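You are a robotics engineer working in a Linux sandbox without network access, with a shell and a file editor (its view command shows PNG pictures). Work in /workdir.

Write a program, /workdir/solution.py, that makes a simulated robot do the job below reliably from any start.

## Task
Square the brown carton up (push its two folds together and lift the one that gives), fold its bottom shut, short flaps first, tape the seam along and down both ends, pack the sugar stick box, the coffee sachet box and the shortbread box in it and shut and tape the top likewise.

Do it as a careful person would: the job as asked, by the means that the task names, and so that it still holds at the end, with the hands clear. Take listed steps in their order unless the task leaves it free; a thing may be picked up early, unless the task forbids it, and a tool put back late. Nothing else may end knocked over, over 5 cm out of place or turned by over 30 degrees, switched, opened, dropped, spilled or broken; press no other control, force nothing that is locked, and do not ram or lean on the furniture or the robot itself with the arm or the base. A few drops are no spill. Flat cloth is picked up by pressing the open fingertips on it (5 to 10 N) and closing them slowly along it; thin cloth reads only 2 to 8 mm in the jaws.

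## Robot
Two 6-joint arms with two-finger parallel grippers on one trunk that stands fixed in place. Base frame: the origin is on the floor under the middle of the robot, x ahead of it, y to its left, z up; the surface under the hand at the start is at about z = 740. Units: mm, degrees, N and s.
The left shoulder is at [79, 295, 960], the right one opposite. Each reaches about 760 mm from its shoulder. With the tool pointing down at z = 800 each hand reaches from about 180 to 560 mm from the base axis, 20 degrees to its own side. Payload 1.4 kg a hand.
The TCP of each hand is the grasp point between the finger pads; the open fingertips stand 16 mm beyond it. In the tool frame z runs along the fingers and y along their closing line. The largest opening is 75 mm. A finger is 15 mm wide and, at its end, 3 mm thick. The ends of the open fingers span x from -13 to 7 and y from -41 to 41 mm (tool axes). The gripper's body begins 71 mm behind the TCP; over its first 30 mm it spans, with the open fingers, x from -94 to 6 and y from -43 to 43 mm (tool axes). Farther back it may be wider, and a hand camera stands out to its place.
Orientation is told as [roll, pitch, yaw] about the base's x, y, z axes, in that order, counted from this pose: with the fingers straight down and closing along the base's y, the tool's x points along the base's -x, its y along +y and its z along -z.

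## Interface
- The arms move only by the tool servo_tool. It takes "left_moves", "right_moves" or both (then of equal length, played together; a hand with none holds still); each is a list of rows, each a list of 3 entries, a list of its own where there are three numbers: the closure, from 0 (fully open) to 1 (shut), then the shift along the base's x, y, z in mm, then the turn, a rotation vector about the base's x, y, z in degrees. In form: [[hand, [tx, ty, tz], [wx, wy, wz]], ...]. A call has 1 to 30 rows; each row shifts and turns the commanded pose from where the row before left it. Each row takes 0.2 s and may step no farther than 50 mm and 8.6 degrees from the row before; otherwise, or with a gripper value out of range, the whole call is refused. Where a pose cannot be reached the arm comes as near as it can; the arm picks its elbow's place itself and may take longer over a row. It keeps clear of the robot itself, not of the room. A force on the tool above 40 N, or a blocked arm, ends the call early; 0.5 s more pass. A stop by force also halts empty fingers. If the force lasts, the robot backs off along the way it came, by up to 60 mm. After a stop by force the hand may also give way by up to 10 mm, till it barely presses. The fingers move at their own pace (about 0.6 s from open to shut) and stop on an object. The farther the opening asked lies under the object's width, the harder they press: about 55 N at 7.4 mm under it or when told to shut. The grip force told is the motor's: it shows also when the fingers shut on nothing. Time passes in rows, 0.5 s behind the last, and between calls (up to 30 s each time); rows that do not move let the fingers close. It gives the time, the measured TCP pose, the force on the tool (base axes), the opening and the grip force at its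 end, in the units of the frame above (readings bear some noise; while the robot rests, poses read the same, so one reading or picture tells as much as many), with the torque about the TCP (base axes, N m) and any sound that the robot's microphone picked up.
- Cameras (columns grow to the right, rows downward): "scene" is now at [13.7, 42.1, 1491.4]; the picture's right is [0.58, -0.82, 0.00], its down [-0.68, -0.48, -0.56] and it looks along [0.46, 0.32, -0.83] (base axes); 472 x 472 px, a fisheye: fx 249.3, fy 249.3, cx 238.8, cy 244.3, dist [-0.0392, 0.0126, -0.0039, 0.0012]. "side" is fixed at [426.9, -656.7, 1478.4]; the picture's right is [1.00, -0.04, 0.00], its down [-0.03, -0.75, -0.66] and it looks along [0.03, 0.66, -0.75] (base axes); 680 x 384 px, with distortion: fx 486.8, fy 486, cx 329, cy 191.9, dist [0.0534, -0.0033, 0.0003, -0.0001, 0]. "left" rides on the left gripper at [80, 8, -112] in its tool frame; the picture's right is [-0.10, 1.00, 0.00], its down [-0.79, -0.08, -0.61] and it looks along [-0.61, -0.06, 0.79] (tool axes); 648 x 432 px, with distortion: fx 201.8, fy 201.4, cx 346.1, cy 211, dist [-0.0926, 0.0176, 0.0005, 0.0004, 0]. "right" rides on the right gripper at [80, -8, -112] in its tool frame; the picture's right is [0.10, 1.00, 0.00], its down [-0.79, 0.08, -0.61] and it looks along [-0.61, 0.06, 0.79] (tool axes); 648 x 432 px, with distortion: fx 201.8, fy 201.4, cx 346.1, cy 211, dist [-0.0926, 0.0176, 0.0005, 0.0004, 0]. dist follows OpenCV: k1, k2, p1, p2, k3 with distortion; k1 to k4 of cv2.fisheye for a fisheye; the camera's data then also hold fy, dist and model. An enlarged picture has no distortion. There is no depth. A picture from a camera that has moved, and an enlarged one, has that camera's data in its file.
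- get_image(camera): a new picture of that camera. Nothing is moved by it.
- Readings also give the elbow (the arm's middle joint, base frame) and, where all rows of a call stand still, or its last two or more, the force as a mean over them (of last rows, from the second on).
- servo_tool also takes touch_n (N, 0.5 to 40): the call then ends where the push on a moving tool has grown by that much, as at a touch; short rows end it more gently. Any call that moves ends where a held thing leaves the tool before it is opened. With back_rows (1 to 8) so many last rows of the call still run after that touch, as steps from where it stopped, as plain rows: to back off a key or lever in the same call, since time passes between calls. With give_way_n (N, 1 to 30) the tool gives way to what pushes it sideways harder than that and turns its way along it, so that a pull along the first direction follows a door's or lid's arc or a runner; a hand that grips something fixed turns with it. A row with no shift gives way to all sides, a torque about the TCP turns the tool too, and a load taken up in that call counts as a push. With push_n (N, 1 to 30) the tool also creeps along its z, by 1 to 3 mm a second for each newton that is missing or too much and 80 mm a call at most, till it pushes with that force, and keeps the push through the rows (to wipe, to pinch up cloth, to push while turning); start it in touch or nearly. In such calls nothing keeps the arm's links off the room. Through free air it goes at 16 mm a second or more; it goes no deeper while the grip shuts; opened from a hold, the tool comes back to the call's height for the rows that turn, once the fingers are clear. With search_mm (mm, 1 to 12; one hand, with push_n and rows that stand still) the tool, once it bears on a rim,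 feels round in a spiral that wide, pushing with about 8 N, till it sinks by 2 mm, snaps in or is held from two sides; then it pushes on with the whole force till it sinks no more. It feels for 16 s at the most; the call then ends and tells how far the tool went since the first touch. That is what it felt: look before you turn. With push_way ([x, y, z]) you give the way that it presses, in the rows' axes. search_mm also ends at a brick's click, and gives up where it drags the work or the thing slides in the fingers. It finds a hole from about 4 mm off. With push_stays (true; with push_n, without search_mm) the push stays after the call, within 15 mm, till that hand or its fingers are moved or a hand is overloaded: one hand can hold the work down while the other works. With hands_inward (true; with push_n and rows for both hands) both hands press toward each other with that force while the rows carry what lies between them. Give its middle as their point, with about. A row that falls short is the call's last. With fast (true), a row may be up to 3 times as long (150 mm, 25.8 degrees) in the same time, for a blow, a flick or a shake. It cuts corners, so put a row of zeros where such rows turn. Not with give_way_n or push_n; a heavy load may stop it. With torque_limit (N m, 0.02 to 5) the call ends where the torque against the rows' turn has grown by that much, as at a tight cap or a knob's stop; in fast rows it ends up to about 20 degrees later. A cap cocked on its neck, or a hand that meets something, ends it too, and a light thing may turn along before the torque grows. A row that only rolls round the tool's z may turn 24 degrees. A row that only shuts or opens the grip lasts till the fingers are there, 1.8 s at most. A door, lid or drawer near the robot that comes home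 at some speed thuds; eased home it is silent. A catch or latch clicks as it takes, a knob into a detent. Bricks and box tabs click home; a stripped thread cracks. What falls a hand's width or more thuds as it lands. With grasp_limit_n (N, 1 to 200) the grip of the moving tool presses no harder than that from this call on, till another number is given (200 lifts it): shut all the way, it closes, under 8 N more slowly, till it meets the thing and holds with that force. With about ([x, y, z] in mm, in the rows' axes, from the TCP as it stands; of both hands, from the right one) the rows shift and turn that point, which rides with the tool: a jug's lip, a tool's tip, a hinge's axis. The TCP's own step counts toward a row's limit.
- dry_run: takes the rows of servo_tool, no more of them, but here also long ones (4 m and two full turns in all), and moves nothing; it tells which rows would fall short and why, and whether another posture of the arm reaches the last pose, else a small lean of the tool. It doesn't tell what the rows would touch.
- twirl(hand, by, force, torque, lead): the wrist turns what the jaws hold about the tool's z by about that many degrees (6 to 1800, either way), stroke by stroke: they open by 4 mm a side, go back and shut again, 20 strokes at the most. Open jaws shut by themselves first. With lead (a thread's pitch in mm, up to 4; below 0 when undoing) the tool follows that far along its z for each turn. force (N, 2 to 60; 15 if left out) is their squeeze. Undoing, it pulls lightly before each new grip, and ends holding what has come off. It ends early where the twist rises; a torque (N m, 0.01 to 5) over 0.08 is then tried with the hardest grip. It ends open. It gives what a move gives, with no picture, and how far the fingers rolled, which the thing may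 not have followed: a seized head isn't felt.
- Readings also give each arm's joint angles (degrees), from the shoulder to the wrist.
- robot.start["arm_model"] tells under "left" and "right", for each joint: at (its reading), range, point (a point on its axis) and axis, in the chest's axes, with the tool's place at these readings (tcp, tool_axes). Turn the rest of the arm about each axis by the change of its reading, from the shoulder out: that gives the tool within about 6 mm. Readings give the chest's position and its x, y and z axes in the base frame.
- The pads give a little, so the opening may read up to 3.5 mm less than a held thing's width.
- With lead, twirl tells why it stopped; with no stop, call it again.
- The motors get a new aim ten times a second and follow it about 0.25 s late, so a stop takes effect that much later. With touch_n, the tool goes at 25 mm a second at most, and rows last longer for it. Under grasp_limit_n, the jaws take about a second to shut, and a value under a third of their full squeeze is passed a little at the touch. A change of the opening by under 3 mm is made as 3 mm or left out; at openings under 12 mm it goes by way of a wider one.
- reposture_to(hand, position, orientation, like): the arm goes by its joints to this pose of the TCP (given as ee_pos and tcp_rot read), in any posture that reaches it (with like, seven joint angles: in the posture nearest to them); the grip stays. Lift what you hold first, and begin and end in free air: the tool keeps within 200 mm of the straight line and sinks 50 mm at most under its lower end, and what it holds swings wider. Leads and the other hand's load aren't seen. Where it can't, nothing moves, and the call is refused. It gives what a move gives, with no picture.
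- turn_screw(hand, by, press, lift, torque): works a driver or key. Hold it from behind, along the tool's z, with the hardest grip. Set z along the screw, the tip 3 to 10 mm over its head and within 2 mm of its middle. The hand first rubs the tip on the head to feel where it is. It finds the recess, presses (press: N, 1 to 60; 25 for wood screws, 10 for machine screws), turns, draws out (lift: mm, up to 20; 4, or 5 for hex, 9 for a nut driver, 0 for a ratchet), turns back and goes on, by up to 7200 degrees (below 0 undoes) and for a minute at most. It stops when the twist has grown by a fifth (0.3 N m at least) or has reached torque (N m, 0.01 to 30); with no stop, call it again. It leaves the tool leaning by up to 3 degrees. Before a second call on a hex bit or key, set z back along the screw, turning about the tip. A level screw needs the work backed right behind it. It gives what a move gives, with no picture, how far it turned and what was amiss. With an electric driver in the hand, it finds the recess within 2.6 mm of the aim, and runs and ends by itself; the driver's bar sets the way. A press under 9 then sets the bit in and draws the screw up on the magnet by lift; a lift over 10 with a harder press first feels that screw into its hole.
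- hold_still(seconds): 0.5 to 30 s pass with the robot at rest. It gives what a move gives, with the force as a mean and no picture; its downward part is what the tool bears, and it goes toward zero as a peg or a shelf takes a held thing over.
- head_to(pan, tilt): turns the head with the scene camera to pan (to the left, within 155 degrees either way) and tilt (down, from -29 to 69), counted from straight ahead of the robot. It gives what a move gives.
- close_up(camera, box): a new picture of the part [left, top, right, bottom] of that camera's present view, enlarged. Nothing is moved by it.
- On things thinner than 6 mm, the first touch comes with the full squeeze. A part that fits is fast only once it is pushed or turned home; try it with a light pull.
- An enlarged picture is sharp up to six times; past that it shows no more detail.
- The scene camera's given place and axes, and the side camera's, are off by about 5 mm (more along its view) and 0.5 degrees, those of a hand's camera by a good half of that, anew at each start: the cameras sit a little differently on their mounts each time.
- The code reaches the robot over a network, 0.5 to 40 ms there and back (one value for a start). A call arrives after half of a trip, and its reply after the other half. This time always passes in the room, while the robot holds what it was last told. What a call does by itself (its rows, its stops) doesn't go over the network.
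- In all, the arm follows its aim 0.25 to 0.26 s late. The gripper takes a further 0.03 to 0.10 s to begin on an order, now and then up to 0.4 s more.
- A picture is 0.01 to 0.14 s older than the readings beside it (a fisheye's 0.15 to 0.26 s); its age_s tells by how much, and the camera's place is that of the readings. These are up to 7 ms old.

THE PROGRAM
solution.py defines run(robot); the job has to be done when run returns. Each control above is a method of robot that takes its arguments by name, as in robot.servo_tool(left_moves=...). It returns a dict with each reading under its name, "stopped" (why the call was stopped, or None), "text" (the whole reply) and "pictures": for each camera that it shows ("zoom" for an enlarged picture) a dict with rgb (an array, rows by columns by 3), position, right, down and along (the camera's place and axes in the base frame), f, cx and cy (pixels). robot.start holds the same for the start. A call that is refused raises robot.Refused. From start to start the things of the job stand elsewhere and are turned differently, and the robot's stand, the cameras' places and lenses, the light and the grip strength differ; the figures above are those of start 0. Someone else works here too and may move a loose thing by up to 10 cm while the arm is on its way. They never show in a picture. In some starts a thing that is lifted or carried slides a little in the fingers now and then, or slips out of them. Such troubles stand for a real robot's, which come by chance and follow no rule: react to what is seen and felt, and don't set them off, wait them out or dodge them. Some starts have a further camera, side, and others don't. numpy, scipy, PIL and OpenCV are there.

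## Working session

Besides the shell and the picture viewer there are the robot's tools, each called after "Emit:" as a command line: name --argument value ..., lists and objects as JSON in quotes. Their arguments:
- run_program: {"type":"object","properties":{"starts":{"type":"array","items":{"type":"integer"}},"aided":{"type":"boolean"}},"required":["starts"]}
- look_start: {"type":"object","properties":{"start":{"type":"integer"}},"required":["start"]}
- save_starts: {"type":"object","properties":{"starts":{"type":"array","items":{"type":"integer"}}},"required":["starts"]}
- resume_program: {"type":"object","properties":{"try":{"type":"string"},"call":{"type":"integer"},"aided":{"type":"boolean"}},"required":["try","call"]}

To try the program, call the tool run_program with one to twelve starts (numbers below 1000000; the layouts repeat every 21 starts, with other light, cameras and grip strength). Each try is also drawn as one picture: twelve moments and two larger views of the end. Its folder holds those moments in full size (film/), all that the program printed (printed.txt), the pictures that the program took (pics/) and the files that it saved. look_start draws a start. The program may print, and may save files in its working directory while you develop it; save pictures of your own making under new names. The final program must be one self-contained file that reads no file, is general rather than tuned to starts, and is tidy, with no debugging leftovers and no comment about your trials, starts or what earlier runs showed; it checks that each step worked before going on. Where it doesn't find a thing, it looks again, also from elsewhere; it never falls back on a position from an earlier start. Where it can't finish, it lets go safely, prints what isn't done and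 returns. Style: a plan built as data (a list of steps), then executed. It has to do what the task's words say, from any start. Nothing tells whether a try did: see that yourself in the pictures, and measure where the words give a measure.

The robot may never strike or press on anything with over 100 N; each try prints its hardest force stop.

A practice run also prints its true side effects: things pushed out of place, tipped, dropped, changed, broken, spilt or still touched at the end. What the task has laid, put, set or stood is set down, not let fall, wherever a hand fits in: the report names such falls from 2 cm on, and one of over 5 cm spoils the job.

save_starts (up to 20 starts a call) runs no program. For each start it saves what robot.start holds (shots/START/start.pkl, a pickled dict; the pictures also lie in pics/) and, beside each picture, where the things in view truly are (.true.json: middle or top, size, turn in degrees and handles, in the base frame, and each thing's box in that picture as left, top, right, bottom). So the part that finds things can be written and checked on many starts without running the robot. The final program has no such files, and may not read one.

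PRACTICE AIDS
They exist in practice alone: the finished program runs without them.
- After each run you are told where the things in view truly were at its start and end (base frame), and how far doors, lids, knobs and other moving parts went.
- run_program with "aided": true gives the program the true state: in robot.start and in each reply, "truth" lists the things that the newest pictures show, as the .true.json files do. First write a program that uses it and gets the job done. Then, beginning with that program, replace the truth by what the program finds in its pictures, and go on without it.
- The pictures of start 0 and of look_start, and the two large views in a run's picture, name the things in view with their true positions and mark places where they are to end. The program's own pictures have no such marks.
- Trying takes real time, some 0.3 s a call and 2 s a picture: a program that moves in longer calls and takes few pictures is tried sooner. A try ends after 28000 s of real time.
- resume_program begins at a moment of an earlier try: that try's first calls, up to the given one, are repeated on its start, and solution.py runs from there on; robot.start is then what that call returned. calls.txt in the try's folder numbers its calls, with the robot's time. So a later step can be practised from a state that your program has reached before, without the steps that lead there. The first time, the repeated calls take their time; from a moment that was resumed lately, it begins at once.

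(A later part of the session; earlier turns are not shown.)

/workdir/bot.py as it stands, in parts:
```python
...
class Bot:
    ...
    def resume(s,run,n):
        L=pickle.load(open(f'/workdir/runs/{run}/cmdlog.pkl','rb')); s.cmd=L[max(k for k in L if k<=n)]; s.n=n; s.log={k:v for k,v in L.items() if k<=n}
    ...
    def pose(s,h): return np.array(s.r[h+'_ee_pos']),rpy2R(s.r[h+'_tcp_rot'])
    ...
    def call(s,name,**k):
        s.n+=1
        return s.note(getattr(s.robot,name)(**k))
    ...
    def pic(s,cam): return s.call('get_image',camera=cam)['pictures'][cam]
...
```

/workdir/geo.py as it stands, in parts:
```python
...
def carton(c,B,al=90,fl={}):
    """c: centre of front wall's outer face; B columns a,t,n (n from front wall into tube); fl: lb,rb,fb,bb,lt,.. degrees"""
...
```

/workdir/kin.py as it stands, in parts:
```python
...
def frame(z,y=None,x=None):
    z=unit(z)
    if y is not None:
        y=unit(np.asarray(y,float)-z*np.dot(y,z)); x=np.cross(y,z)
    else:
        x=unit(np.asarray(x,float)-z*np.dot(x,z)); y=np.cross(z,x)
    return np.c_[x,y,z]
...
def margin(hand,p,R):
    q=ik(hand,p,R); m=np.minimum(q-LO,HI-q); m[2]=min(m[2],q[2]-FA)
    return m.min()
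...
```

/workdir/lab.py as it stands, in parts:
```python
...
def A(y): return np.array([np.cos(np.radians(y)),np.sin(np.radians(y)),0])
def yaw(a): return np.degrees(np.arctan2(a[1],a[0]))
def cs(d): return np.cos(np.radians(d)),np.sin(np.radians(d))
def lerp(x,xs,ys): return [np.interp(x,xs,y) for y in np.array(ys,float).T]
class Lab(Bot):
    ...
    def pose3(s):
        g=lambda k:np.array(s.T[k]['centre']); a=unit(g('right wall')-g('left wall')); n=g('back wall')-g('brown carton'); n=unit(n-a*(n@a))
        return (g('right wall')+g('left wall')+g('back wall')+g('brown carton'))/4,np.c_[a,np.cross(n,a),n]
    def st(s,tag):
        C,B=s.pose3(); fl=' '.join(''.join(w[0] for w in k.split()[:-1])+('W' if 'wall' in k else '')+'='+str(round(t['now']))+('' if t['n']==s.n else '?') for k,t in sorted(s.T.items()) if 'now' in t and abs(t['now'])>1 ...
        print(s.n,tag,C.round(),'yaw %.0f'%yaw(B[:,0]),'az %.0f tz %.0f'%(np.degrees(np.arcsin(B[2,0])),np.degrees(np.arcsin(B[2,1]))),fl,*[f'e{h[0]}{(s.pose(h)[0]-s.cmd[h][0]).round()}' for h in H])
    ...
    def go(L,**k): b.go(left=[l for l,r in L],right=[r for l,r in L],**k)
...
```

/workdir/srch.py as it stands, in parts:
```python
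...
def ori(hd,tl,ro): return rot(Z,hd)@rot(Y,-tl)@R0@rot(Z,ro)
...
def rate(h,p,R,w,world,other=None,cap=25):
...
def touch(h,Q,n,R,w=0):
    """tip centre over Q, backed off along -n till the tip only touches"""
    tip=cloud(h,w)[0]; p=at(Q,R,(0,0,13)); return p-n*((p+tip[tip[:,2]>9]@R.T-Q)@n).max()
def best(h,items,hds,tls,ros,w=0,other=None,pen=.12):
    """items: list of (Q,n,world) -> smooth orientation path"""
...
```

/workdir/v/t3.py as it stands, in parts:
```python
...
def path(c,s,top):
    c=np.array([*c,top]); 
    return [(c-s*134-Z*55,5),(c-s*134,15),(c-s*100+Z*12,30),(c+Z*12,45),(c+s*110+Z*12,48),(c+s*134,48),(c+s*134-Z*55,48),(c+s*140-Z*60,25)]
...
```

```bash
cd /workdir; cat >> lab.py <<'E'
def Bof(y,th):
    a=A(y); return rot(a,-th)@np.c_[a,np.cross(Z,a),Z]
def flapturn(b,c1,y1,sg=1,g=45,th0=30,h0=137,u=-20):
    """lying tube, open flaps toward the robot -> standing with them up"""
    C0,B=b.pose3(); a=B[:,0]*np.sign(B[:,0]@A(-80)); y0=yaw(a); C0[2]=828.5
    def tool(y,th):
        a,t,n=Bof(y,th).T; c,s=cs(g); return frame(t*c+a*s,y=n)
    G=np.array([u,-112,87.]); B0=Bof(y0,0); E=C0-88.5*Z+h0*B0[:,1]
    def tipped(th): B=Bof(y0,th); return E+B@([0,-h0,88.5]+G)
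    R=tool(y0,th0); p=tipped(0)
    b.go(left=[(p-R[:,2]*70+Z*80,R,0),(p-R[:,2]*70,R,0)],step=40,turn=8); b.st('before')
    b.go(left=(p-R[:,1]*20,R,0),step=15); b.st('in')
    b.go(left=[(tipped(th)+Z*(th0-th)*.8,R,0) for th in np.linspace(0,th0,4)],step=15); b.st('hooked')
    b.go(left=[(None,None,.5),(None,None,1)]); b.st('shut'); print(b.r['left_grip_width'])
    Ca=tipped(th0)-Bof(y0,th0)@G; W=[]
    for k in np.linspace(0,1,9)[1:]:
        th=th0+(90-th0)*k; B=Bof(y0+(y1-y0)*k,th); c,s=cs(th); C=Ca*(1-k)+np.r_[c1,0]*k; C[2]=740+h0*s+88.5*c+25*min(1,k*4)
        W.append((C+B@G,tool(y0+(y1-y0)*k,th),1))
    b.go(left=W[:4],step=20,turn=4); b.st('half')
    b.go(left=W[4:],step=20,turn=4); b.st('turned')
    p,R,_=W[-1]; b.go(left=(p-Z*27,R,1),step=8); b.st('down')
    b.go(left=[(None,None,.6),(None,None,.6),(p-Z*27-R[:,2]*70,R,.6)],step=15); b.st('free')
E
cat > solution.py <<'E'
import sys; sys.path.insert(0,'/workdir')
from lab import *
def run(robot):
    b=Lab(robot); b.resume('037_start1',34)
    print(b.cmd)
    b.go(right=(np.array([300,-400,1000.]),ori(20,20,0),1),step=40,turn=8)
    b.pic('scene'); b.st('start')
    flapturn(b,(420,-130),-55)
    b.pic('scene'); b.pic('side')
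E
```

```text
(no output)
```

Emit:
resume_program --try "037_start1" --call 34 --aided true

```text
start 1: the program ran to its end; ended at 178 s after 12 calls; force stops 0; side effects: none; picture: runs/040_start1/film.png
truly, at the start (base frame, mm): brown carton middle [471.0, -60.0, 742.0], turned -88.0 degrees; sugar stick box middle [330.0, 179.0, 758.0], turned 31.0 degrees; brown carton inside top [427.0, -62.0, 828.0], turned -88.0 degrees; coffee sachet box middle [462.0, 197.0, 760.0], turned -97.0 degrees; shortbread box middle [582.0, 190.0, 757.0], turned 12.0 degrees; brown carton left bottom flap middle [380.0, -29.0, 749.0], turned to 0.0 degrees (shut 90.0, open 0.0); brown carton front bottom flap middle [377.0, -64.0, 742.0], turned to 0.0 degrees (shut 90.0, open 0.0); brown carton back bottom flap middle [384.0, -234.0, 752.0], turned to 0.0 degrees (shut 90.0, open 0.0); brown carton left wall middle [470.0, -25.0, 749.0], turned to 2.0 degrees (shut 90.0, open 0.0); brown carton right bottom flap middle [390.0, -269.0, 745.0], turned to -0.0 degrees (shut 90.0, open 0.0); brown carton back wall middle [478.0, -230.0, 752.0], turned to 178.0 degrees (shut 90.0, open 0.0); brown carton left top flap middle [559.0, -21.0, 749.0], turned to 0.0 degrees (shut 90.0, open 0.0); brown carton right wall middle [480.0, -265.0, 745.0], turned to 2.0 degrees (shut 90.0, open 0.0); brown carton front top flap middle [565.0, -56.0, 742.0], turned to 0.0 degrees (shut 90.0, open 0.0); brown carton back top flap middle [572.0, -226.0, 752.0], turned to 0.0 degrees (shut 90.0, open 0.0); brown carton right top flap middle [570.0, -261.0, 745.0], turned to -0.0 degrees (shut 90.0, open 0.0)
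truly, at the end (base frame, mm): brown carton middle [342.0, -160.0, 876.0], turned -56.0 degrees; sugar stick box middle [330.0, 179.0, 758.0], turned 31.0 degrees; brown carton inside top [415.0, -112.0, 921.0], turned -56.0 degrees; coffee sachet box middle [462.0, 198.0, 760.0], turned -96.0 degrees; shortbread box middle [582.0, 190.0, 757.0], turned 12.0 degrees; brown carton back bottom flap middle [500.0, -90.0, 970.0], turned to 1.0 degrees (shut 90.0, open 0.0); brown carton left bottom flap middle [354.0, -23.0, 966.0], turned to 0.0 degrees (shut 90.0, open 0.0); brown carton back wall middle [501.0, -89.0, 876.0], turned to 100.0 degrees (shut 90.0, open 0.0); brown carton front bottom flap middle [343.0, -160.0, 970.0], turned to 0.2 degrees (shut 90.0, open 0.0); brown carton left wall middle [354.0, -23.0, 876.0], turned to 80.0 degrees (shut 90.0, open 0.0); brown carton right bottom flap middle [489.0, -226.0, 966.0], turned to -0.0 degrees (shut 90.0, open 0.0); brown carton right wall middle [489.0, -226.0, 876.0], turned to 80.0 degrees (shut 90.0, open 0.0); brown carton back top flap middle [501.0, -89.0, 783.0], turned to 0.4 degrees (shut 90.0, open 0.0); brown carton left top flap middle [354.0, -23.0, 787.0], turned to -0.0 degrees (shut 90.0, open 0.0); brown carton front top flap middle [343.0, -159.0, 783.0], turned to 1.4 degrees (shut 90.0, open 0.0); brown carton right top flap middle [489.0, -226.0, 787.0], turned to 0.0 degrees (shut 90.0, open 0.0)
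truly, parts that move: brown carton left bottom flap turns from 90 (shut) to 0 (open) degrees: 0 at the start, 0 to 0 on the way, 0 at the end; brown carton front bottom flap turns from 90 (shut) to 0 (open) degrees: 0 at the start, 0 to 0.2 on the way, 0.2 at the end; brown carton back bottom flap turns from 90 (shut) to 0 (open) degrees: 0 at the start, -2.9 to 4 on the way, 1 at the end; brown carton left wall turns from 90 (shut) to 0 (open) degrees: 2 at the start, 2 to 93.9 on the way, 80 at the end; brown carton right bottom flap turns from 90 (shut) to 0 (open) degrees: -0 at the start, -0 to -0 on the way, -0 at the end; brown carton back wall turns from 90 (shut) to 0 (open) degrees: 178 at the start, 86.1 to 178 on the way, 100 at the end; brown carton left top flap turns from 90 (shut) to 0 (open) degrees: 0 at the start, 0 to 0 on the way, -0 at the end; brown carton right wall turns from 90 (shut) to 0 (open) degrees: 2 at the start, 2 to 93.9 on the way, 80 at the end
{'left': [array([300., 350., 950.]), array([[-1., -0.,  0.],
       [-0.,  1., -0.],
       [ 0., -0., -1.]]), 1], 'right': [array([ 477.1, -190.5,  954.7]), array([[-0.8,  0.3,  0.4],
       [-0.1,  0.8, -0.6],
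       [-0.5, -0.6, -0.6]]), 1]}
36 start [466. -18. 828.] yaw -87 az 0 tz 0 lW=94 el[ 3. -0. -0.] er[-2. -1.  0.]
37 before [466. -18. 828.] yaw -87 az 0 tz 0 lW=94 el[ 2. -0.  4.] er[-2. -1.  0.]
38 in [466. -18. 828.] yaw -87 az 0 tz 0 lW=94 el[-1.  2. -0.] er[-2. -1.  0.]
39 hooked [545. -16. 865.] yaw -93 az 0 tz -19 ft=2 lW=88 el[-3.  1. -2.] er[-2. -1.  0.]
40 shut [547. -15. 876.] yaw -94 az 0 tz -25 bb=-3 ft=2 lW=88 el[-4.  1. -5.] er[-2. -1.  0.]
2.7
41 half [490. -63. 908.] yaw -76 az 3 tz -55 bb=-2 lW=87 el[-0.  4. -3.] er[-2. -1.  0.]
42 turned [ 417. -117.  887.] yaw -57 az 6 tz -84 bb=4 ft=3 lW=80 el[1. 5. 3.] er[-2. -1.  0.]
43 down [ 420. -120.  884.] yaw -57 az 4 tz -86 bb=4 lW=80 el[ 5. -2. 26.] er[-2. -1.  0.]
44 free [ 422. -124.  876.] yaw -56 az 0 tz -90 lW=80 el[ 1. -1. -1.] er[-2. -1.  1.]
```

View /workdir/runs/040_start1/film.png

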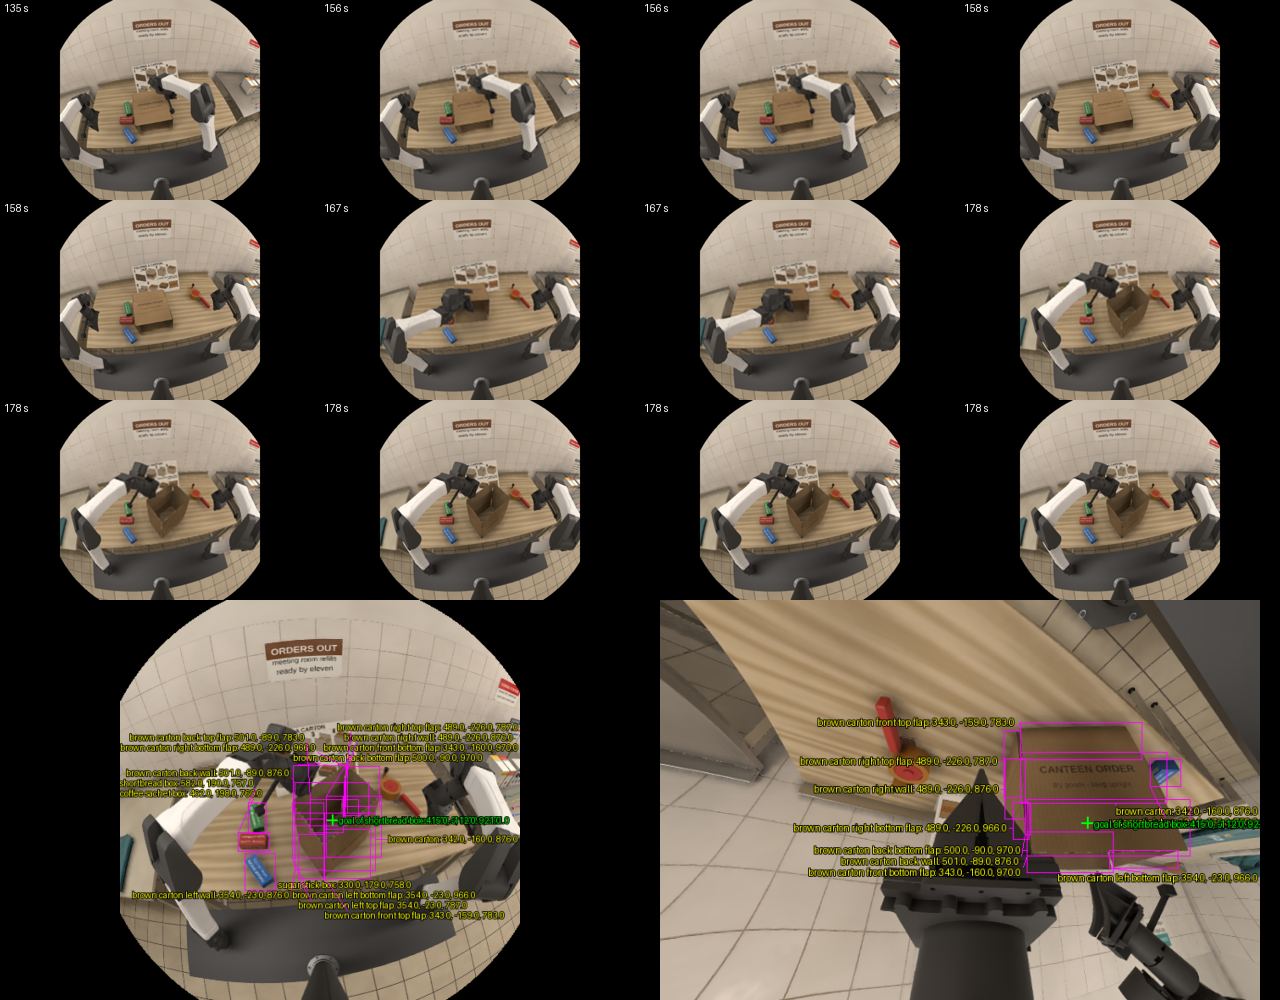

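```bash
cd /workdir; cat runs/040_start1/calls.txt | tail -14 | cut -c1-150
```

```text
33 135.1 s servo_tool
34 155.6 s hold_still
35 157.5 s servo_tool
36 157.6 s get_image
37 161.7 s servo_tool
38 163.3 s servo_tool
39 166.8 s servo_tool
40 168.2 s servo_tool
41 171.1 s servo_tool
42 174.0 s servo_tool
43 175.4 s servo_tool
44 177.5 s servo_tool
45 177.6 s get_image
46 177.6 s get_image
```

```bash
cd /workdir; cat > v/t9.py <<'E'
import sys; sys.path.insert(0,'/workdir')
from lab import *
def stand(c,y,fl,zc=877):
    B=Bof(y,90); return carton(np.r_[c,zc]-B[:,2]*88.5,B,90,fl)
for c,y in (((420,-125),-55),((400,-125),-70)):
  a=A(y); n=np.cross(Z,a); C=np.r_[c,0]
  for h,sg,k in (('left',1,'lb'),('right',-1,'rb')):
    items=[]
    for f,r in ((0,62),(30,62),(60,62),(90,60),(120,60),(150,75)):
        co,si=cs(f); d=Z*co+sg*a*si; m=-sg*a*co+Z*si; W=stand(c,y,{k:f}); W.pop(k)
        items.append((C-sg*118*a+924*Z+r*d+3*m,-m,W))
    print(c,y,h,best(h,items,range(-100,141,10),range(10,71,10),(-30,0,30)))
  for h,sg,k in (('left',-1,'bb'),('right',1,'fb')):
    items=[]
    for f,r in ((0,62),(30,62),(60,58),(90,50)):
        co,si=cs(f); d=Z*co+sg*n*si; m=-sg*n*co+Z*si; W=stand(c,y,{'lb':90,'rb':90,'bb':f,'fb':f})
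        items.append((C-sg*86*n+928*Z+r*d+3*m,-m,W))
    print(c,y,h,best(h,items,range(-140,141,10),range(10,71,10),(-60,-30,0,30,60)))
E
time python3 v/t9.py
```

```text
(420, -125) -55 left [((-60, 30, 0), 25), ((-60, 30, 0), 25), ((-60, 30, 0), 25), ((-60, 30, 0), 25), ((-60, 20, 0), 25), ((-60, 20, 0), 21)]
(420, -125) -55 right [((-40, 30, 0), 22), ((-40, 30, 0), 22), ((-40, 30, 0), 25), ((-40, 30, 0), 21), ((-40, 30, 0), 23), ((-40, 30, 0), 23)]
(420, -125) -55 left [((-80, 50, -60), 25), ((-80, 50, -60), 25), ((-80, 50, -60), 25), ((-80, 50, -60), 25)]
(420, -125) -55 right [((-10, 50, 30), 25), ((-10, 50, 30), 25), ((-10, 50, 30), 25), ((-10, 50, 30), 25)]
(400, -125) -70 left [((-70, 30, 0), 25), ((-70, 30, 0), 25), ((-70, 30, 0), 25), ((-70, 30, 0), 25), ((-70, 20, 0), 25), ((-70, 20, 0), 22)]
(400, -125) -70 right [((60, 30, -30), 25), ((60, 30, -30), 25), ((60, 20, -30), 25), ((60, 10, -30), 24), ((60, 10, -30), 25), ((60, 10, -30), 25)]
(400, -125) -70 left [((-90, 60, -30), 20), ((-90, 60, -30), 25), ((-90, 60, -30), 25), ((-90, 60, -30), 21)]
(400, -125) -70 right [((-20, 40, 30), 25), ((-20, 40, 30), 25), ((-20, 40, 30), 25), ((-20, 40, 30), 25)]
real	0m13.979s
user	0m13.866s
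sys	0m0.196s
```

```bash
cd /workdir; cat >> lab.py <<'E'
def stand(c,y,fl,zc=877):
    B=Bof(y,90); return carton(np.r_[c,zc]-B[:,2]*88.5,B,90,fl)
def frame2(b):
    C,B=b.pose3(); y=yaw(B[:,0]*np.sign(B[:,0]@A(-70))); a=A(y); return C,y,a,np.cross(Z,a)
def flapcmd(h,hinge,w,f,r,R,F,off=0):
    co,si=cs(f); d=Z*co+w*si; m=-w*co+Z*si
    return (*ff(h,touch(h,hinge+r*d+(2+off)*m,-m,R),R,-m*F*72/r),1)
def shorts(b,fmax,hold=0):
    C,y,a,n=frame2(b); fs=(0,30,60,90,120,150)
    def P(f,F,off=0):
        r,tl,tr=lerp(f,fs,[(62,35,35),(62,35,35),(62,30,25),(60,30,15),(60,20,10),(72,20,10)])
        return flapcmd('left',C-118*a+47*Z,a,f,r,ori(y,tl,0),F,off),flapcmd('right',C+118*a+47*Z,-a,f,r,ori(y+130,tr,-30),F,off)
    def go(L,**k): b.go(left=[l for l,r in L],right=[r for l,r in L],**k)
    l,r=P(0,0,45); go([((l[0]+Z*25-a*20,l[1],1),(r[0]+Z*25+a*20,r[1],1)),(l,r)],step=35,turn=8); b.st('beside')
    go([P(0,0,5),P(15,4)],step=10); b.st('15')
    for f0 in range(30,fmax,30): go([P(f0-10,4.5),P(f0,4.5)],step=10); b.st(f0)
    go([P(fmax-10,4.5),P(fmax,4.5)],step=10); b.st(fmax)
    if hold: b.call('hold_still',seconds=hold)
    go([P(f,0,4) for f in (*np.linspace(fmax,70,4),50)]+[P(30,0,30)],step=12); b.st('released')
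def longs(b,hold=0):
    C,y,a,n=frame2(b)
    def P(f,F,off=0):
        r=np.interp(f,(0,30,60,90),(62,62,58,50))
        return flapcmd('left',C+86*n+51*Z,-n,f,r,ori(y-22,55,-45),F,off),flapcmd('right',C-86*n+51*Z,n,f,r,ori(y+90,35,0),F,off)
    def go(L,**k): b.go(left=[l for l,r in L],right=[r for l,r in L],**k)
    l,r=P(0,0,35); go([((l[0]+Z*50-a*60,l[1],1),(r[0]+Z*30+a*120-n*40,r[1],1)),((l[0]+Z*40,l[1],1),(r[0]-n*20,r[1],1)),(l,r)],step=35,turn=8); b.st('beside')
    go([P(0,0,5),P(15,5)],step=10); b.st('15')
    for f0 in (30,60,90): go([P(f0-15,6),P(f0,6)],step=10); b.st(f0)
    if hold: b.call('hold_still',seconds=hold)
    go([P(f,0,4) for f in (80,60,45)]+[P(30,0,30)],step=12); b.st('released')
E
cat > solution.py <<'E'
import sys; sys.path.insert(0,'/workdir')
from lab import *
def run(robot):
    b=Lab(robot); b.resume('040_start1',45)
    b.go(left=(np.array([310,70,1040.]),ori(-56,45,30),1),step=40,turn=8)
    shorts(b,125,10); b.pic('scene'); b.st('rest')
    longs(b,5)
    b.pic('scene'); b.pic('side')
E
```

```text
(no output)
```

Emit:
resume_program --try "040_start1" --call 45 --aided true

```text
start 1: the program ran to its end; ended at 223 s after 20 calls; force stops 0; side effects: order carton front bottom is still touched; picture: runs/041_start1/film.png
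truly, at the start (base frame, mm): brown carton middle [471.0, -60.0, 742.0], turned -88.0 degrees; sugar stick box middle [330.0, 179.0, 758.0], turned 31.0 degrees; brown carton inside top [427.0, -62.0, 828.0], turned -88.0 degrees; coffee sachet box middle [462.0, 197.0, 760.0], turned -97.0 degrees; shortbread box middle [582.0, 190.0, 757.0], turned 12.0 degrees; brown carton left bottom flap middle [380.0, -29.0, 749.0], turned to 0.0 degrees (shut 90.0, open 0.0); brown carton front bottom flap middle [377.0, -64.0, 742.0], turned to 0.0 degrees (shut 90.0, open 0.0); brown carton back bottom flap middle [384.0, -234.0, 752.0], turned to 0.0 degrees (shut 90.0, open 0.0); brown carton left wall middle [470.0, -25.0, 749.0], turned to 2.0 degrees (shut 90.0, open 0.0); brown carton right bottom flap middle [390.0, -269.0, 745.0], turned to -0.0 degrees (shut 90.0, open 0.0); brown carton back wall middle [478.0, -230.0, 752.0], turned to 178.0 degrees (shut 90.0, open 0.0); brown carton left top flap middle [559.0, -21.0, 749.0], turned to 0.0 degrees (shut 90.0, open 0.0); brown carton right wall middle [480.0, -265.0, 745.0], turned to 2.0 degrees (shut 90.0, open 0.0); brown carton front top flap middle [565.0, -56.0, 742.0], turned to 0.0 degrees (shut 90.0, open 0.0); brown carton back top flap middle [572.0, -226.0, 752.0], turned to 0.0 degrees (shut 90.0, open 0.0); brown carton right top flap middle [570.0, -261.0, 745.0], turned to -0.0 degrees (shut 90.0, open 0.0)
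truly, at the end (base frame, mm): brown carton middle [391.0, -196.0, 880.0], turned -17.0 degrees; sugar stick box middle [330.0, 179.0, 758.0], turned 31.0 degrees; brown carton inside top [417.0, -112.0, 922.0], turned -17.0 degrees; coffee sachet box middle [462.0, 198.0, 760.0], turned -96.0 degrees; shortbread box middle [582.0, 190.0, 757.0], turned 12.0 degrees; brown carton front bottom flap middle [392.0, -194.0, 974.0], turned to -1.2 degrees (shut 90.0, open 0.0); brown carton left bottom flap middle [357.0, -126.0, 968.0], turned to 2.9 degrees (shut 90.0, open 0.0); brown carton back bottom flap middle [551.0, -128.0, 970.0], turned to 0.7 degrees (shut 90.0, open 0.0); brown carton left wall middle [355.0, -127.0, 878.0], turned to 38.2 degrees (shut 90.0, open 0.0); brown carton right bottom flap middle [587.0, -197.0, 968.0], turned to -0.1 degrees (shut 90.0, open 0.0); brown carton back wall middle [550.0, -131.0, 876.0], turned to 141.8 degrees (shut 90.0, open 0.0); brown carton front top flap middle [390.0, -201.0, 787.0], turned to -1.2 degrees (shut 90.0, open 0.0); brown carton right wall middle [586.0, -200.0, 878.0], turned to 38.2 degrees (shut 90.0, open 0.0); brown carton left top flap middle [354.0, -130.0, 789.0], turned to -0.0 degrees (shut 90.0, open 0.0); brown carton back top flap middle [549.0, -134.0, 783.0], turned to 0.4 degrees (shut 90.0, open 0.0); brown carton right top flap middle [585.0, -204.0, 789.0], turned to -1.1 degrees (shut 90.0, open 0.0)
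truly, parts that move: brown carton left bottom flap turns from 90 (shut) to 0 (open) degrees: 0 at the start, 0 to 15.7 on the way, 2.9 at the end; brown carton front bottom flap turns from 90 (shut) to 0 (open) degrees: 0 at the start, -15.7 to 0.2 on the way, -1.2 at the end; brown carton back bottom flap turns from 90 (shut) to 0 (open) degrees: 0 at the start, -10.2 to 4 on the way, 0.7 at the end; brown carton left wall turns from 90 (shut) to 0 (open) degrees: 2 at the start, 2 to 93.9 on the way, 38.2 at the end; brown carton right bottom flap turns from 90 (shut) to 0 (open) degrees: -0 at the start, -0.1 to 10.5 on the way, -0.1 at the end; brown carton back wall turns from 90 (shut) to 0 (open) degrees: 178 at the start, 86.1 to 178 on the way, 141.8 at the end; brown carton left top flap turns from 90 (shut) to 0 (open) degrees: 0 at the start, 0 to 0 on the way, -0 at the end; brown carton right wall turns from 90 (shut) to 0 (open) degrees: 2 at the start, 2 to 93.9 on the way, 38.2 at the end
!! margin  right -2.1 10 12 [  -6.8   39.4   43.9   90.1   55.6 -108.4]
!!  None ['right hand out of reach, approached as far as the arm can: row 11 (row 11: joint 4 at its end (1 is at the shoulder); short by 5.0 mm and 2.0 degrees)']
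47 beside [ 422. -124.  876.] yaw -56 az 0 tz -90 lW=80 el[0. 0. 0.] er[0. 0. 0.]
48 15 [ 416. -123.  876.] yaw -32 az 0 tz nan bb=-3 fb=-2 lb=6 lW=54 rb=8 el[-8. 11. -5.] er[ 9. -5.  0.]
49 30 [ 404. -126.  876.] yaw -23 az 0 tz -90 bb=-2 fb=-2 lb=5 lW=37 rb=5 el[-5.  5.  1.] er[11. -3.  3.]
50 60 [ 412. -124.  876.] yaw -20 az 0 tz -90 bb=-5 bt=-3 fb=-5 ft=-3 lb=6 lW=19 rb=6 el[-4. -4. 30.] er[19. -3. 18.]
51 90 [ 416. -118.  876.] yaw -20 az 0 tz -90 bb=-9 bt=-2 fb=-9 ft=-7 lb=9 lW=11 rb=8 el[ -0. -10.  44.] er[22.  2. 37.]
52 120 [ 421. -118.  877.] yaw -19 az -0 tz -88 bb=-10 bt=2 fb=-14 ft=-5 lb=14 lW=11 rb=10 el[  3. -17.  59.] er[19. -1. 53.]
53 125 [ 421. -118.  877.] yaw -19 az -0 tz -89 bb=-10 bt=2 fb=-15 ft=-6 lb=15 lW=11 rb=10 el[  4. -19.  62.] er[18. -0. 57.]
!!  stopped in row 2 (left hand): the arm was blocked (hand on the other arm); the commanded pose is now the measured one []
55 released [ 423. -122.  877.] yaw -16 az 0 tz -87 bb=-9 fb=-13 lb=13 lW=12 rb=8 el[0. 0. 0.] er[0. 0. 0.]
56 rest [ 423. -122.  877.] yaw -16 az 0 tz -87 bb=-9 fb=-13 lb=13 lW=12 rb=8 el[0. 0. 0.] er[0. 0. 0.]
!! margin  right -8.4 8 15 [-11.7  38.6  41.9  96.4  55.1 -84.5]
!!  None ['right hand out of reach, approached as far as the arm can: row 9 (row 9: joint 4 at its end (1 is at the shoulder); short by 18.0 mm and 4.0 degrees)']
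57 beside [ 433. -124.  876.] yaw -26 az 0 tz -90 fb=-4 lb=5 lW=40 el[0. 0. 0.] er[0. 0. 0.]
58 15 [ 431. -126.  876.] yaw -23 az 0 tz -90 fb=-2 lb=4 lW=37 el[3. 8. 0.] er[-5. -5. -3.]
59 30 [ 428. -122.  876.] yaw -17 az 0 tz -90 lb=3 lW=25 el[5. 5. 6.] er[-4. -5. -1.]
60 60 [ 428. -117.  876.] yaw -13 az 0 tz -88 lb=2 lW=17 el[ 6.  3. 10.] er[-2. -3.  3.]
61 90 [ 437. -116.  878.] yaw -13 az 0 tz -86 lb=2 lW=18 el[  7. -11.  16.] er[0. 1. 7.]
63 released [ 470. -164.  878.] yaw -18 az 0 tz -88 lb=3 lW=38 el[ 1.  2. -3.] er[-2. -2. -4.]
```

```bash
cd /workdir; cat > v/t10.py <<'E'
import sys; sys.path.insert(0,'/workdir')
from lab import *
def tool(y,th,g):
    a,t,n=Bof(y,th).T; c,s=cs(g); return frame(t*c+a*s,y=n)
for c in ((400,-110),(420,-125),(420,-170),(440,-150)):
 for y in (-90,-80,-70,-60):
  a=A(y); n=np.cross(Z,a); C=np.r_[c,0]; out=[]
  for h,sg,k in (('left',1,'lb'),('right',-1,'rb')):
    o=[]
    for f,r in ((0,62),(60,62),(90,60),(150,75)):
        co,si=cs(f); d=Z*co+sg*a*si; m=-sg*a*co+Z*si; W=stand(c,y,{k:f}); W.pop(k)
        Q=C-sg*118*a+924*Z+r*d+3*m; S=[]
        for tl in range(0,61,10):
            R=ori(y+(180 if sg<0 else 0),tl,0); S.append((round(rate(h,touch(h,Q,-m,R,75),R,75,W)),tl))
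        o.append(max(S))
    out.append(o)
  print(c,y,out,[round(margin('left',np.r_[c,897]+Bof(y,90)@[-20,-112,87],tool(y,90,g))) for g in (45,55)])
E
time python3 v/t10.py; cat v/t3.py
```

```text
(400, -110) -90 [[(25, 60), (25, 60), (25, 60), (22, 20)], [(8, 20), (21, 50), (25, 60), (25, 10)]] [-33, 24]
(400, -110) -80 [[(25, 60), (25, 60), (25, 60), (23, 10)], [(4, 0), (11, 30), (18, 30), (25, 10)]] [21, 48]
(400, -110) -70 [[(25, 60), (25, 60), (25, 60), (25, 10)], [(2, 0), (7, 10), (15, 0), (25, 10)]] [41, 59]
(400, -110) -60 [[(25, 60), (25, 60), (25, 60), (25, 10)], [(-30, 0), (7, 0), (15, 0), (23, 0)]] [49, 68]
(420, -125) -90 [[(25, 60), (25, 60), (25, 60), (22, 20)], [(5, 20), (17, 50), (25, 50), (25, 10)]] [-55, -24]
(420, -125) -80 [[(25, 60), (25, 60), (25, 60), (22, 20)], [(2, 0), (8, 30), (16, 20), (25, 10)]] [-27, 34]
(420, -125) -70 [[(25, 60), (25, 60), (25, 60), (22, 20)], [(-30, 0), (6, 0), (14, 0), (25, 10)]] [26, 51]
(420, -125) -60 [[(25, 60), (25, 60), (25, 60), (22, 20)], [(-33, 0), (5, 0), (13, 0), (20, 0)]] [43, 63]
(420, -170) -90 [[(25, 60), (25, 60), (25, 60), (18, 20)], [(5, 0), (12, 30), (19, 30), (25, 10)]] [-76, -44]
(420, -170) -80 [[(25, 60), (25, 60), (25, 60), (22, 20)], [(3, 0), (8, 10), (16, 0), (25, 10)]] [-49, 8]
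(420, -170) -70 [[(25, 60), (25, 60), (25, 60), (22, 20)], [(1, 0), (8, 0), (15, 0), (24, 0)]] [-23, 39]
(420, -170) -60 [[(25, 60), (25, 60), (25, 60), (22, 20)], [(-31, 0), (7, 0), (15, 0), (14, 0)]] [25, 52]
(440, -150) -90 [[(25, 60), (25, 60), (25, 60), (17, 20)], [(2, 10), (12, 40), (19, 40), (25, 10)]] [-81, -51]
(440, -150) -80 [[(25, 60), (25, 60), (25, 60), (22, 20)], [(-30, 0), (5, 20), (13, 10), (25, 10)]] [-53, -18]
(440, -150) -70 [[(25, 60), (25, 60), (25, 60), (22, 20)], [(-33, 0), (5, 0), (12, 0), (25, 0)]] [-27, 35]
(440, -150) -60 [[(25, 60), (25, 60), (25, 60), (22, 20)], [(-36, 0), (4, 0), (12, 0), (16, 0)]] [22, 51]
import sys; sys.path.insert(0,'/workdir')
from geo import *; from gun import gunR,ROL
def path(c,s,top):
    c=np.array([*c,top]); 
    return [(c-s*134-Z*55,5),(c-s*134,15),(c-s*100+Z*12,30),(c+Z*12,45),(c+s*110+Z*12,48),(c+s*134,48),(c+s*134-Z*55,48),(c+s*140-Z*60,25)]
def score(c,sg,top,beta,opp,gu=-42,v=0):
    s=np.array([np.cos(np.radians(sg)),np.sin(np.radians(sg)),0]); RG=rot(Y,-beta)@frame(-Z,x=X if opp else -X); GP=np.array([gu,-19,1.])
    m=[]
    for P,psi in path(c,s,top):
        G=gunR(s,psi); p=P+G@(GP-ROL); R=G@RG; m.append(min(margin('right',p,R),body('right',p,R)))
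        if v: print(p.round(),ik('right',p,R).round(),round(body('right',p,R)))
    return min(m),int(np.argmin(m))
if __name__=='__main__':
 for opp,sgs in ((0,range(135,226,15)),(1,range(75,181,15))):
  for beta in (10,25,40):
    print('opp',opp,'beta',beta,list(sgs))
    for c in ((400,-60),(400,-160),(470,-60),(470,-160),(400,-260)):
        print('  ',c,' '.join('%4d/%-4d'%(score(c,sg,932,beta,opp)[0],score(c,sg,846,beta,opp)[0]) for sg in sgs))
 score((430,-100),180,932,40,0,v=1); score((430,-100),165,932,25,0,v=1)
real	0m1.257s
user	0m1.291s
sys	0m0.072s
```

```bash
cd /workdir; python3 - <<'E'
s=open('lab.py').read()
s=s.replace("""def flapcmd(h,hinge,w,f,r,R,F,off=0):
    co,si=cs(f); d=Z*co+w*si; m=-w*co+Z*si
    return (*ff(h,touch(h,hinge+r*d+(2+off)*m,-m,R),R,-m*F*72/r),1)""","""def flapcmd(h,hinge,w,f,r,R,F,off=0,g=1):
    co,si=cs(f); d=Z*co+w*si; m=-w*co+Z*si
    return (*ff(h,touch(h,hinge+r*d+(2+off)*m,-m,R,75*(1-g)),R,-m*F*72/r),g)""")
s=s.replace("[(62,35,35),(62,35,35),(62,30,25),(60,30,15),(60,20,10),(72,20,10)]","[(58,50,45),(60,50,45),(60,40,35),(60,30,20),(60,20,10),(72,20,10)]")
s=s.replace("ori(y,tl,0),F,off),flapcmd('right',C+118*a+47*Z,-a,f,r,ori(y+130,tr,-30),F,off)","ori(y,tl,0),F,off,0),flapcmd('right',C+118*a+47*Z,-a,f,r,ori(y+120,tr,-30),F,off)")
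s=s.replace("go([((l[0]+Z*25-a*20,l[1],1),(r[0]+Z*25+a*20,r[1],1)),(l,r)]","go([((l[0]+Z*25-a*20,l[1],0),(r[0]+a*30,r[1],1)),(l,r)]")
s=s.replace("ori(y+90,35,0)","ori(y+90,50,0)").replace("(r[0]+Z*30+a*120-n*40,r[1],1)","(r[0]+a*160-n*10,r[1],1)").replace("(r[0]-n*20,r[1],1)","(r[0],r[1],1)")
open('lab.py','w').write(s)
E
cat > solution.py <<'E'
import sys; sys.path.insert(0,'/workdir')
from lab import *
def run(robot):
    b=Lab(robot); b.resume('040_start1',45)
    b.go(left=(np.array([310,70,1040.]),ori(-56,45,30),0),step=40,turn=8)
    shorts(b,125,10); b.pic('scene'); b.st('rest')
E
```

```text
(no output)
```

Emit:
resume_program --try "040_start1" --call 45 --aided true

```text
start 1: the program ran to its end; ended at 202 s after 11 calls; force stops 0; side effects: order carton left bottom is still touched; order carton back bottom is still touched; order carton right bottom is still touched; picture: runs/042_start1/film.png
truly, at the start (base frame, mm): brown carton middle [471.0, -60.0, 742.0], turned -88.0 degrees; sugar stick box middle [330.0, 179.0, 758.0], turned 31.0 degrees; brown carton inside top [427.0, -62.0, 828.0], turned -88.0 degrees; coffee sachet box middle [462.0, 197.0, 760.0], turned -97.0 degrees; shortbread box middle [582.0, 190.0, 757.0], turned 12.0 degrees; brown carton left bottom flap middle [380.0, -29.0, 749.0], turned to 0.0 degrees (shut 90.0, open 0.0); brown carton front bottom flap middle [377.0, -64.0, 742.0], turned to 0.0 degrees (shut 90.0, open 0.0); brown carton back bottom flap middle [384.0, -234.0, 752.0], turned to 0.0 degrees (shut 90.0, open 0.0); brown carton left wall middle [470.0, -25.0, 749.0], turned to 2.0 degrees (shut 90.0, open 0.0); brown carton right bottom flap middle [390.0, -269.0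, 745.0], turned to -0.0 degrees (shut 90.0, open 0.0); brown carton back wall middle [478.0, -230.0, 752.0], turned to 178.0 degrees (shut 90.0, open 0.0); brown carton left top flap middle [559.0, -21.0, 749.0], turned to 0.0 degrees (shut 90.0, open 0.0); brown carton right wall middle [480.0, -265.0, 745.0], turned to 2.0 degrees (shut 90.0, open 0.0); brown carton front top flap middle [565.0, -56.0, 742.0], turned to 0.0 degrees (shut 90.0, open 0.0); brown carton back top flap middle [572.0, -226.0, 752.0], turned to 0.0 degrees (shut 90.0, open 0.0); brown carton right top flap middle [570.0, -261.0, 745.0], turned to -0.0 degrees (shut 90.0, open 0.0)
truly, at the end (base frame, mm): brown carton middle [372.0, -212.0, 876.0], turned -38.0 degrees; sugar stick box middle [330.0, 179.0, 758.0], turned 31.0 degrees; brown carton inside top [426.0, -144.0, 921.0], turned -38.0 degrees; coffee sachet box middle [462.0, 198.0, 760.0], turned -96.0 degrees; shortbread box middle [582.0, 190.0, 757.0], turned 12.0 degrees; brown carton right bottom flap middle [505.0, -200.0, 939.0], turned to 68.7 degrees (shut 90.0, open 0.0); brown carton left bottom flap middle [353.0, -92.0, 962.0], turned to 25.1 degrees (shut 90.0, open 0.0); brown carton left wall middle [341.0, -78.0, 876.0], turned to 80.3 degrees (shut 90.0, open 0.0); brown carton right wall middle [532.0, -230.0, 876.0], turned to 80.3 degrees (shut 90.0, open 0.0); brown carton back bottom flap middle [511.0, -83.0, 967.0], turned to -21.4 degrees (shut 90.0, open 0.0); brown carton front bottom flap middle [371.0, -213.0, 970.0], turned to -2.2 degrees (shut 90.0, open 0.0); brown carton back wall middle [501.0, -96.0, 876.0], turned to 99.7 degrees (shut 90.0, open 0.0); brown carton left top flap middle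 [341.0, -78.0, 786.0], turned to -0.0 degrees (shut 90.0, open 0.0); brown carton right top flap middle [531.0, -230.0, 786.0], turned to 0.0 degrees (shut 90.0, open 0.0); brown carton back top flap middle [497.0, -100.0, 782.0], turned to 7.1 degrees (shut 90.0, open 0.0); brown carton front top flap middle [370.0, -214.0, 783.0], turned to -2.6 degrees (shut 90.0, open 0.0)
truly, parts that move: brown carton left bottom flap turns from 90 (shut) to 0 (open) degrees: 0 at the start, 0 to 25.1 on the way, 25.1 at the end; brown carton front bottom flap turns from 90 (shut) to 0 (open) degrees: 0 at the start, -2.3 to 0.2 on the way, -2.2 at the end; brown carton back bottom flap turns from 90 (shut) to 0 (open) degrees: 0 at the start, -21.4 to 1 on the way, -21.4 at the end; brown carton left wall turns from 90 (shut) to 0 (open) degrees: 2 at the start, 2 to 80.3 on the way, 80.3 at the end; brown carton right bottom flap turns from 90 (shut) to 0 (open) degrees: -0 at the start, -0 to 68.7 on the way, 68.7 at the end; brown carton back wall turns from 90 (shut) to 0 (open) degrees: 178 at the start, 99.7 to 178 on the way, 99.7 at the end; brown carton left top flap turns from 90 (shut) to 0 (open) degrees: 0 at the start, 0 to 0 on the way, -0 at the end; brown carton right wall turns from 90 (shut) to 0 (open) degrees: 2 at the start, 2 to 80.3 on the way, 80.3 at the end
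47 beside [ 422. -124.  876.] yaw -56 az 0 tz -90 lW=80 el[-0.  2.  2.] er[-0. -1. -2.]
48 15 [ 402. -137.  876.] yaw -45 az 0 tz -90 lb=13 lW=76 rb=14 el[-10.  10.  -8.] er[ 16. -15.   3.]
49 30 [ 405. -143.  876.] yaw -42 az 0 tz -90 bb=-5 fb=-2 lb=14 lW=75 rb=24 el[-15.  12.  -7.] er[ 29. -20.  10.]
50 60 [ 418. -154.  876.] yaw -38 az 0 tz -90 bb=-11 bt=2 lb=8 lW=78 rb=49 el[-19.  18.   1.] er[ 38. -20.  25.]
51 90 [ 432. -155.  876.] yaw -39 az 0 tz nan bb=-13 bt=4 lb=17 lW=79 rb=57 el[-10.  17.  30.] er[ 42. -18.  47.]
52 120 [ 436. -154.  876.] yaw -39 az 0 tz -90 bb=-17 bt=7 fb=-2 ft=-3 lb=25 lW=80 rb=64 el[ 1. 10. 54.] er[32. -3. 64.]
53 125 [ 436. -154.  876.] yaw -39 az 0 tz -90 bb=-18 bt=7 fb=-2 ft=-3 lb=25 lW=80 rb=66 el[ 2.  8. 58.] er[30. -2. 66.]
!!  None ['left hand out of reach, approached as far as the arm can: row 1 (row 1: the arm would meet the other arm; short by 4.0 mm and 1.0 degrees)']
55 released [ 436. -154.  876.] yaw -39 az 0 tz -90 bb=-21 bt=7 fb=-2 ft=-3 lb=25 lW=80 rb=69 el[0. 0. 0.] er[0. 0. 0.]
56 rest [ 436. -154.  876.] yaw -39 az 0 tz -90 bb=-21 bt=7 fb=-2 ft=-3 lb=25 lW=80 rb=69 el[0. 0. 0.] er[0. 0. 0.]
```

View /workdir/runs/042_start1/film.png

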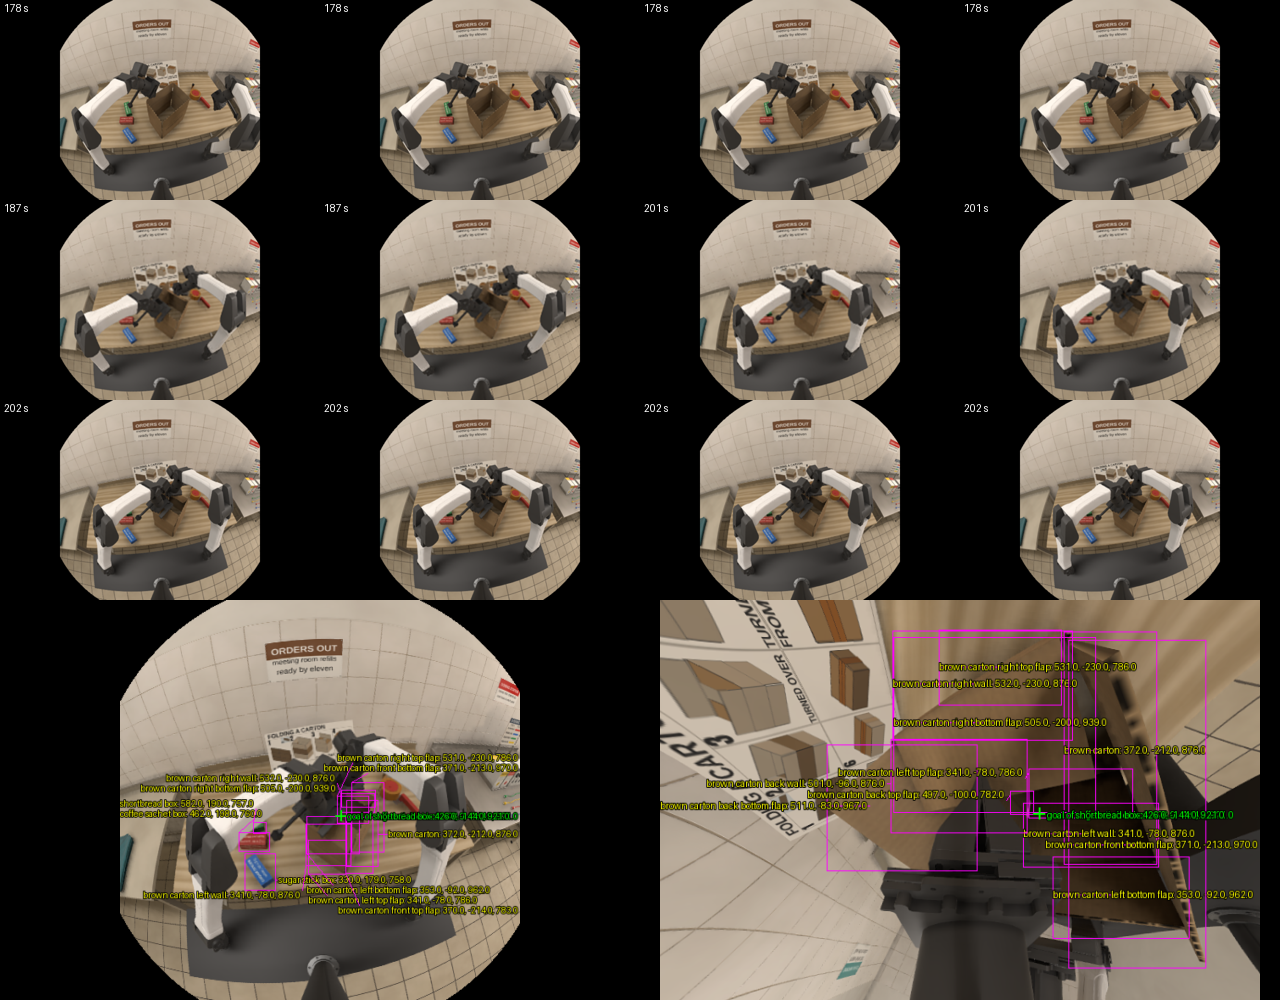

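```bash
cd /workdir; cat > solution.py <<'E'
import sys; sys.path.insert(0,'/workdir')
from lab import *
def run(robot):
    b=Lab(robot); b.resume('042_start1',47)
    C=np.array([422,-124,876.]); y=-56; a=A(y); n=np.cross(Z,a)
    def P(f,F,off=0):
        return flapcmd('left',C-118*a+47*Z,a,f,58,ori(y,50,0),F,off,0),flapcmd('right',C+118*a+47*Z,-a,f,58,ori(y+120,45,-30),F,off)
    def go(L,**k): b.go(left=[l for l,r in L],right=[r for l,r in L],**k)
    def tell(tag):
        b.st(tag); M=np.c_[a,n,Z]
        print('     tips',[((b.pose(h)[0]+b.pose(h)[1][:,2]*13-C)@M).round() for h in H],'walls',[((np.array(b.T[k]['centre'])-C)@M).round()[:2] for k in ('left wall','right wall')],b.r['left_grip_width'])
    for f,F,off in ((0,0,20),(0,0,10),(0,0,5),(0,0,0),(3,1,0),(6,2,0),(10,3,0),(15,4,0)):
        go([P(f,F,off)],step=10); tell((f,F,off))
        if off==5: b.pic('left'); b.pic('right')
    b.call('hold_still',seconds=4); b.pic('scene'); tell('held')
E
```

```text
(no output)
```

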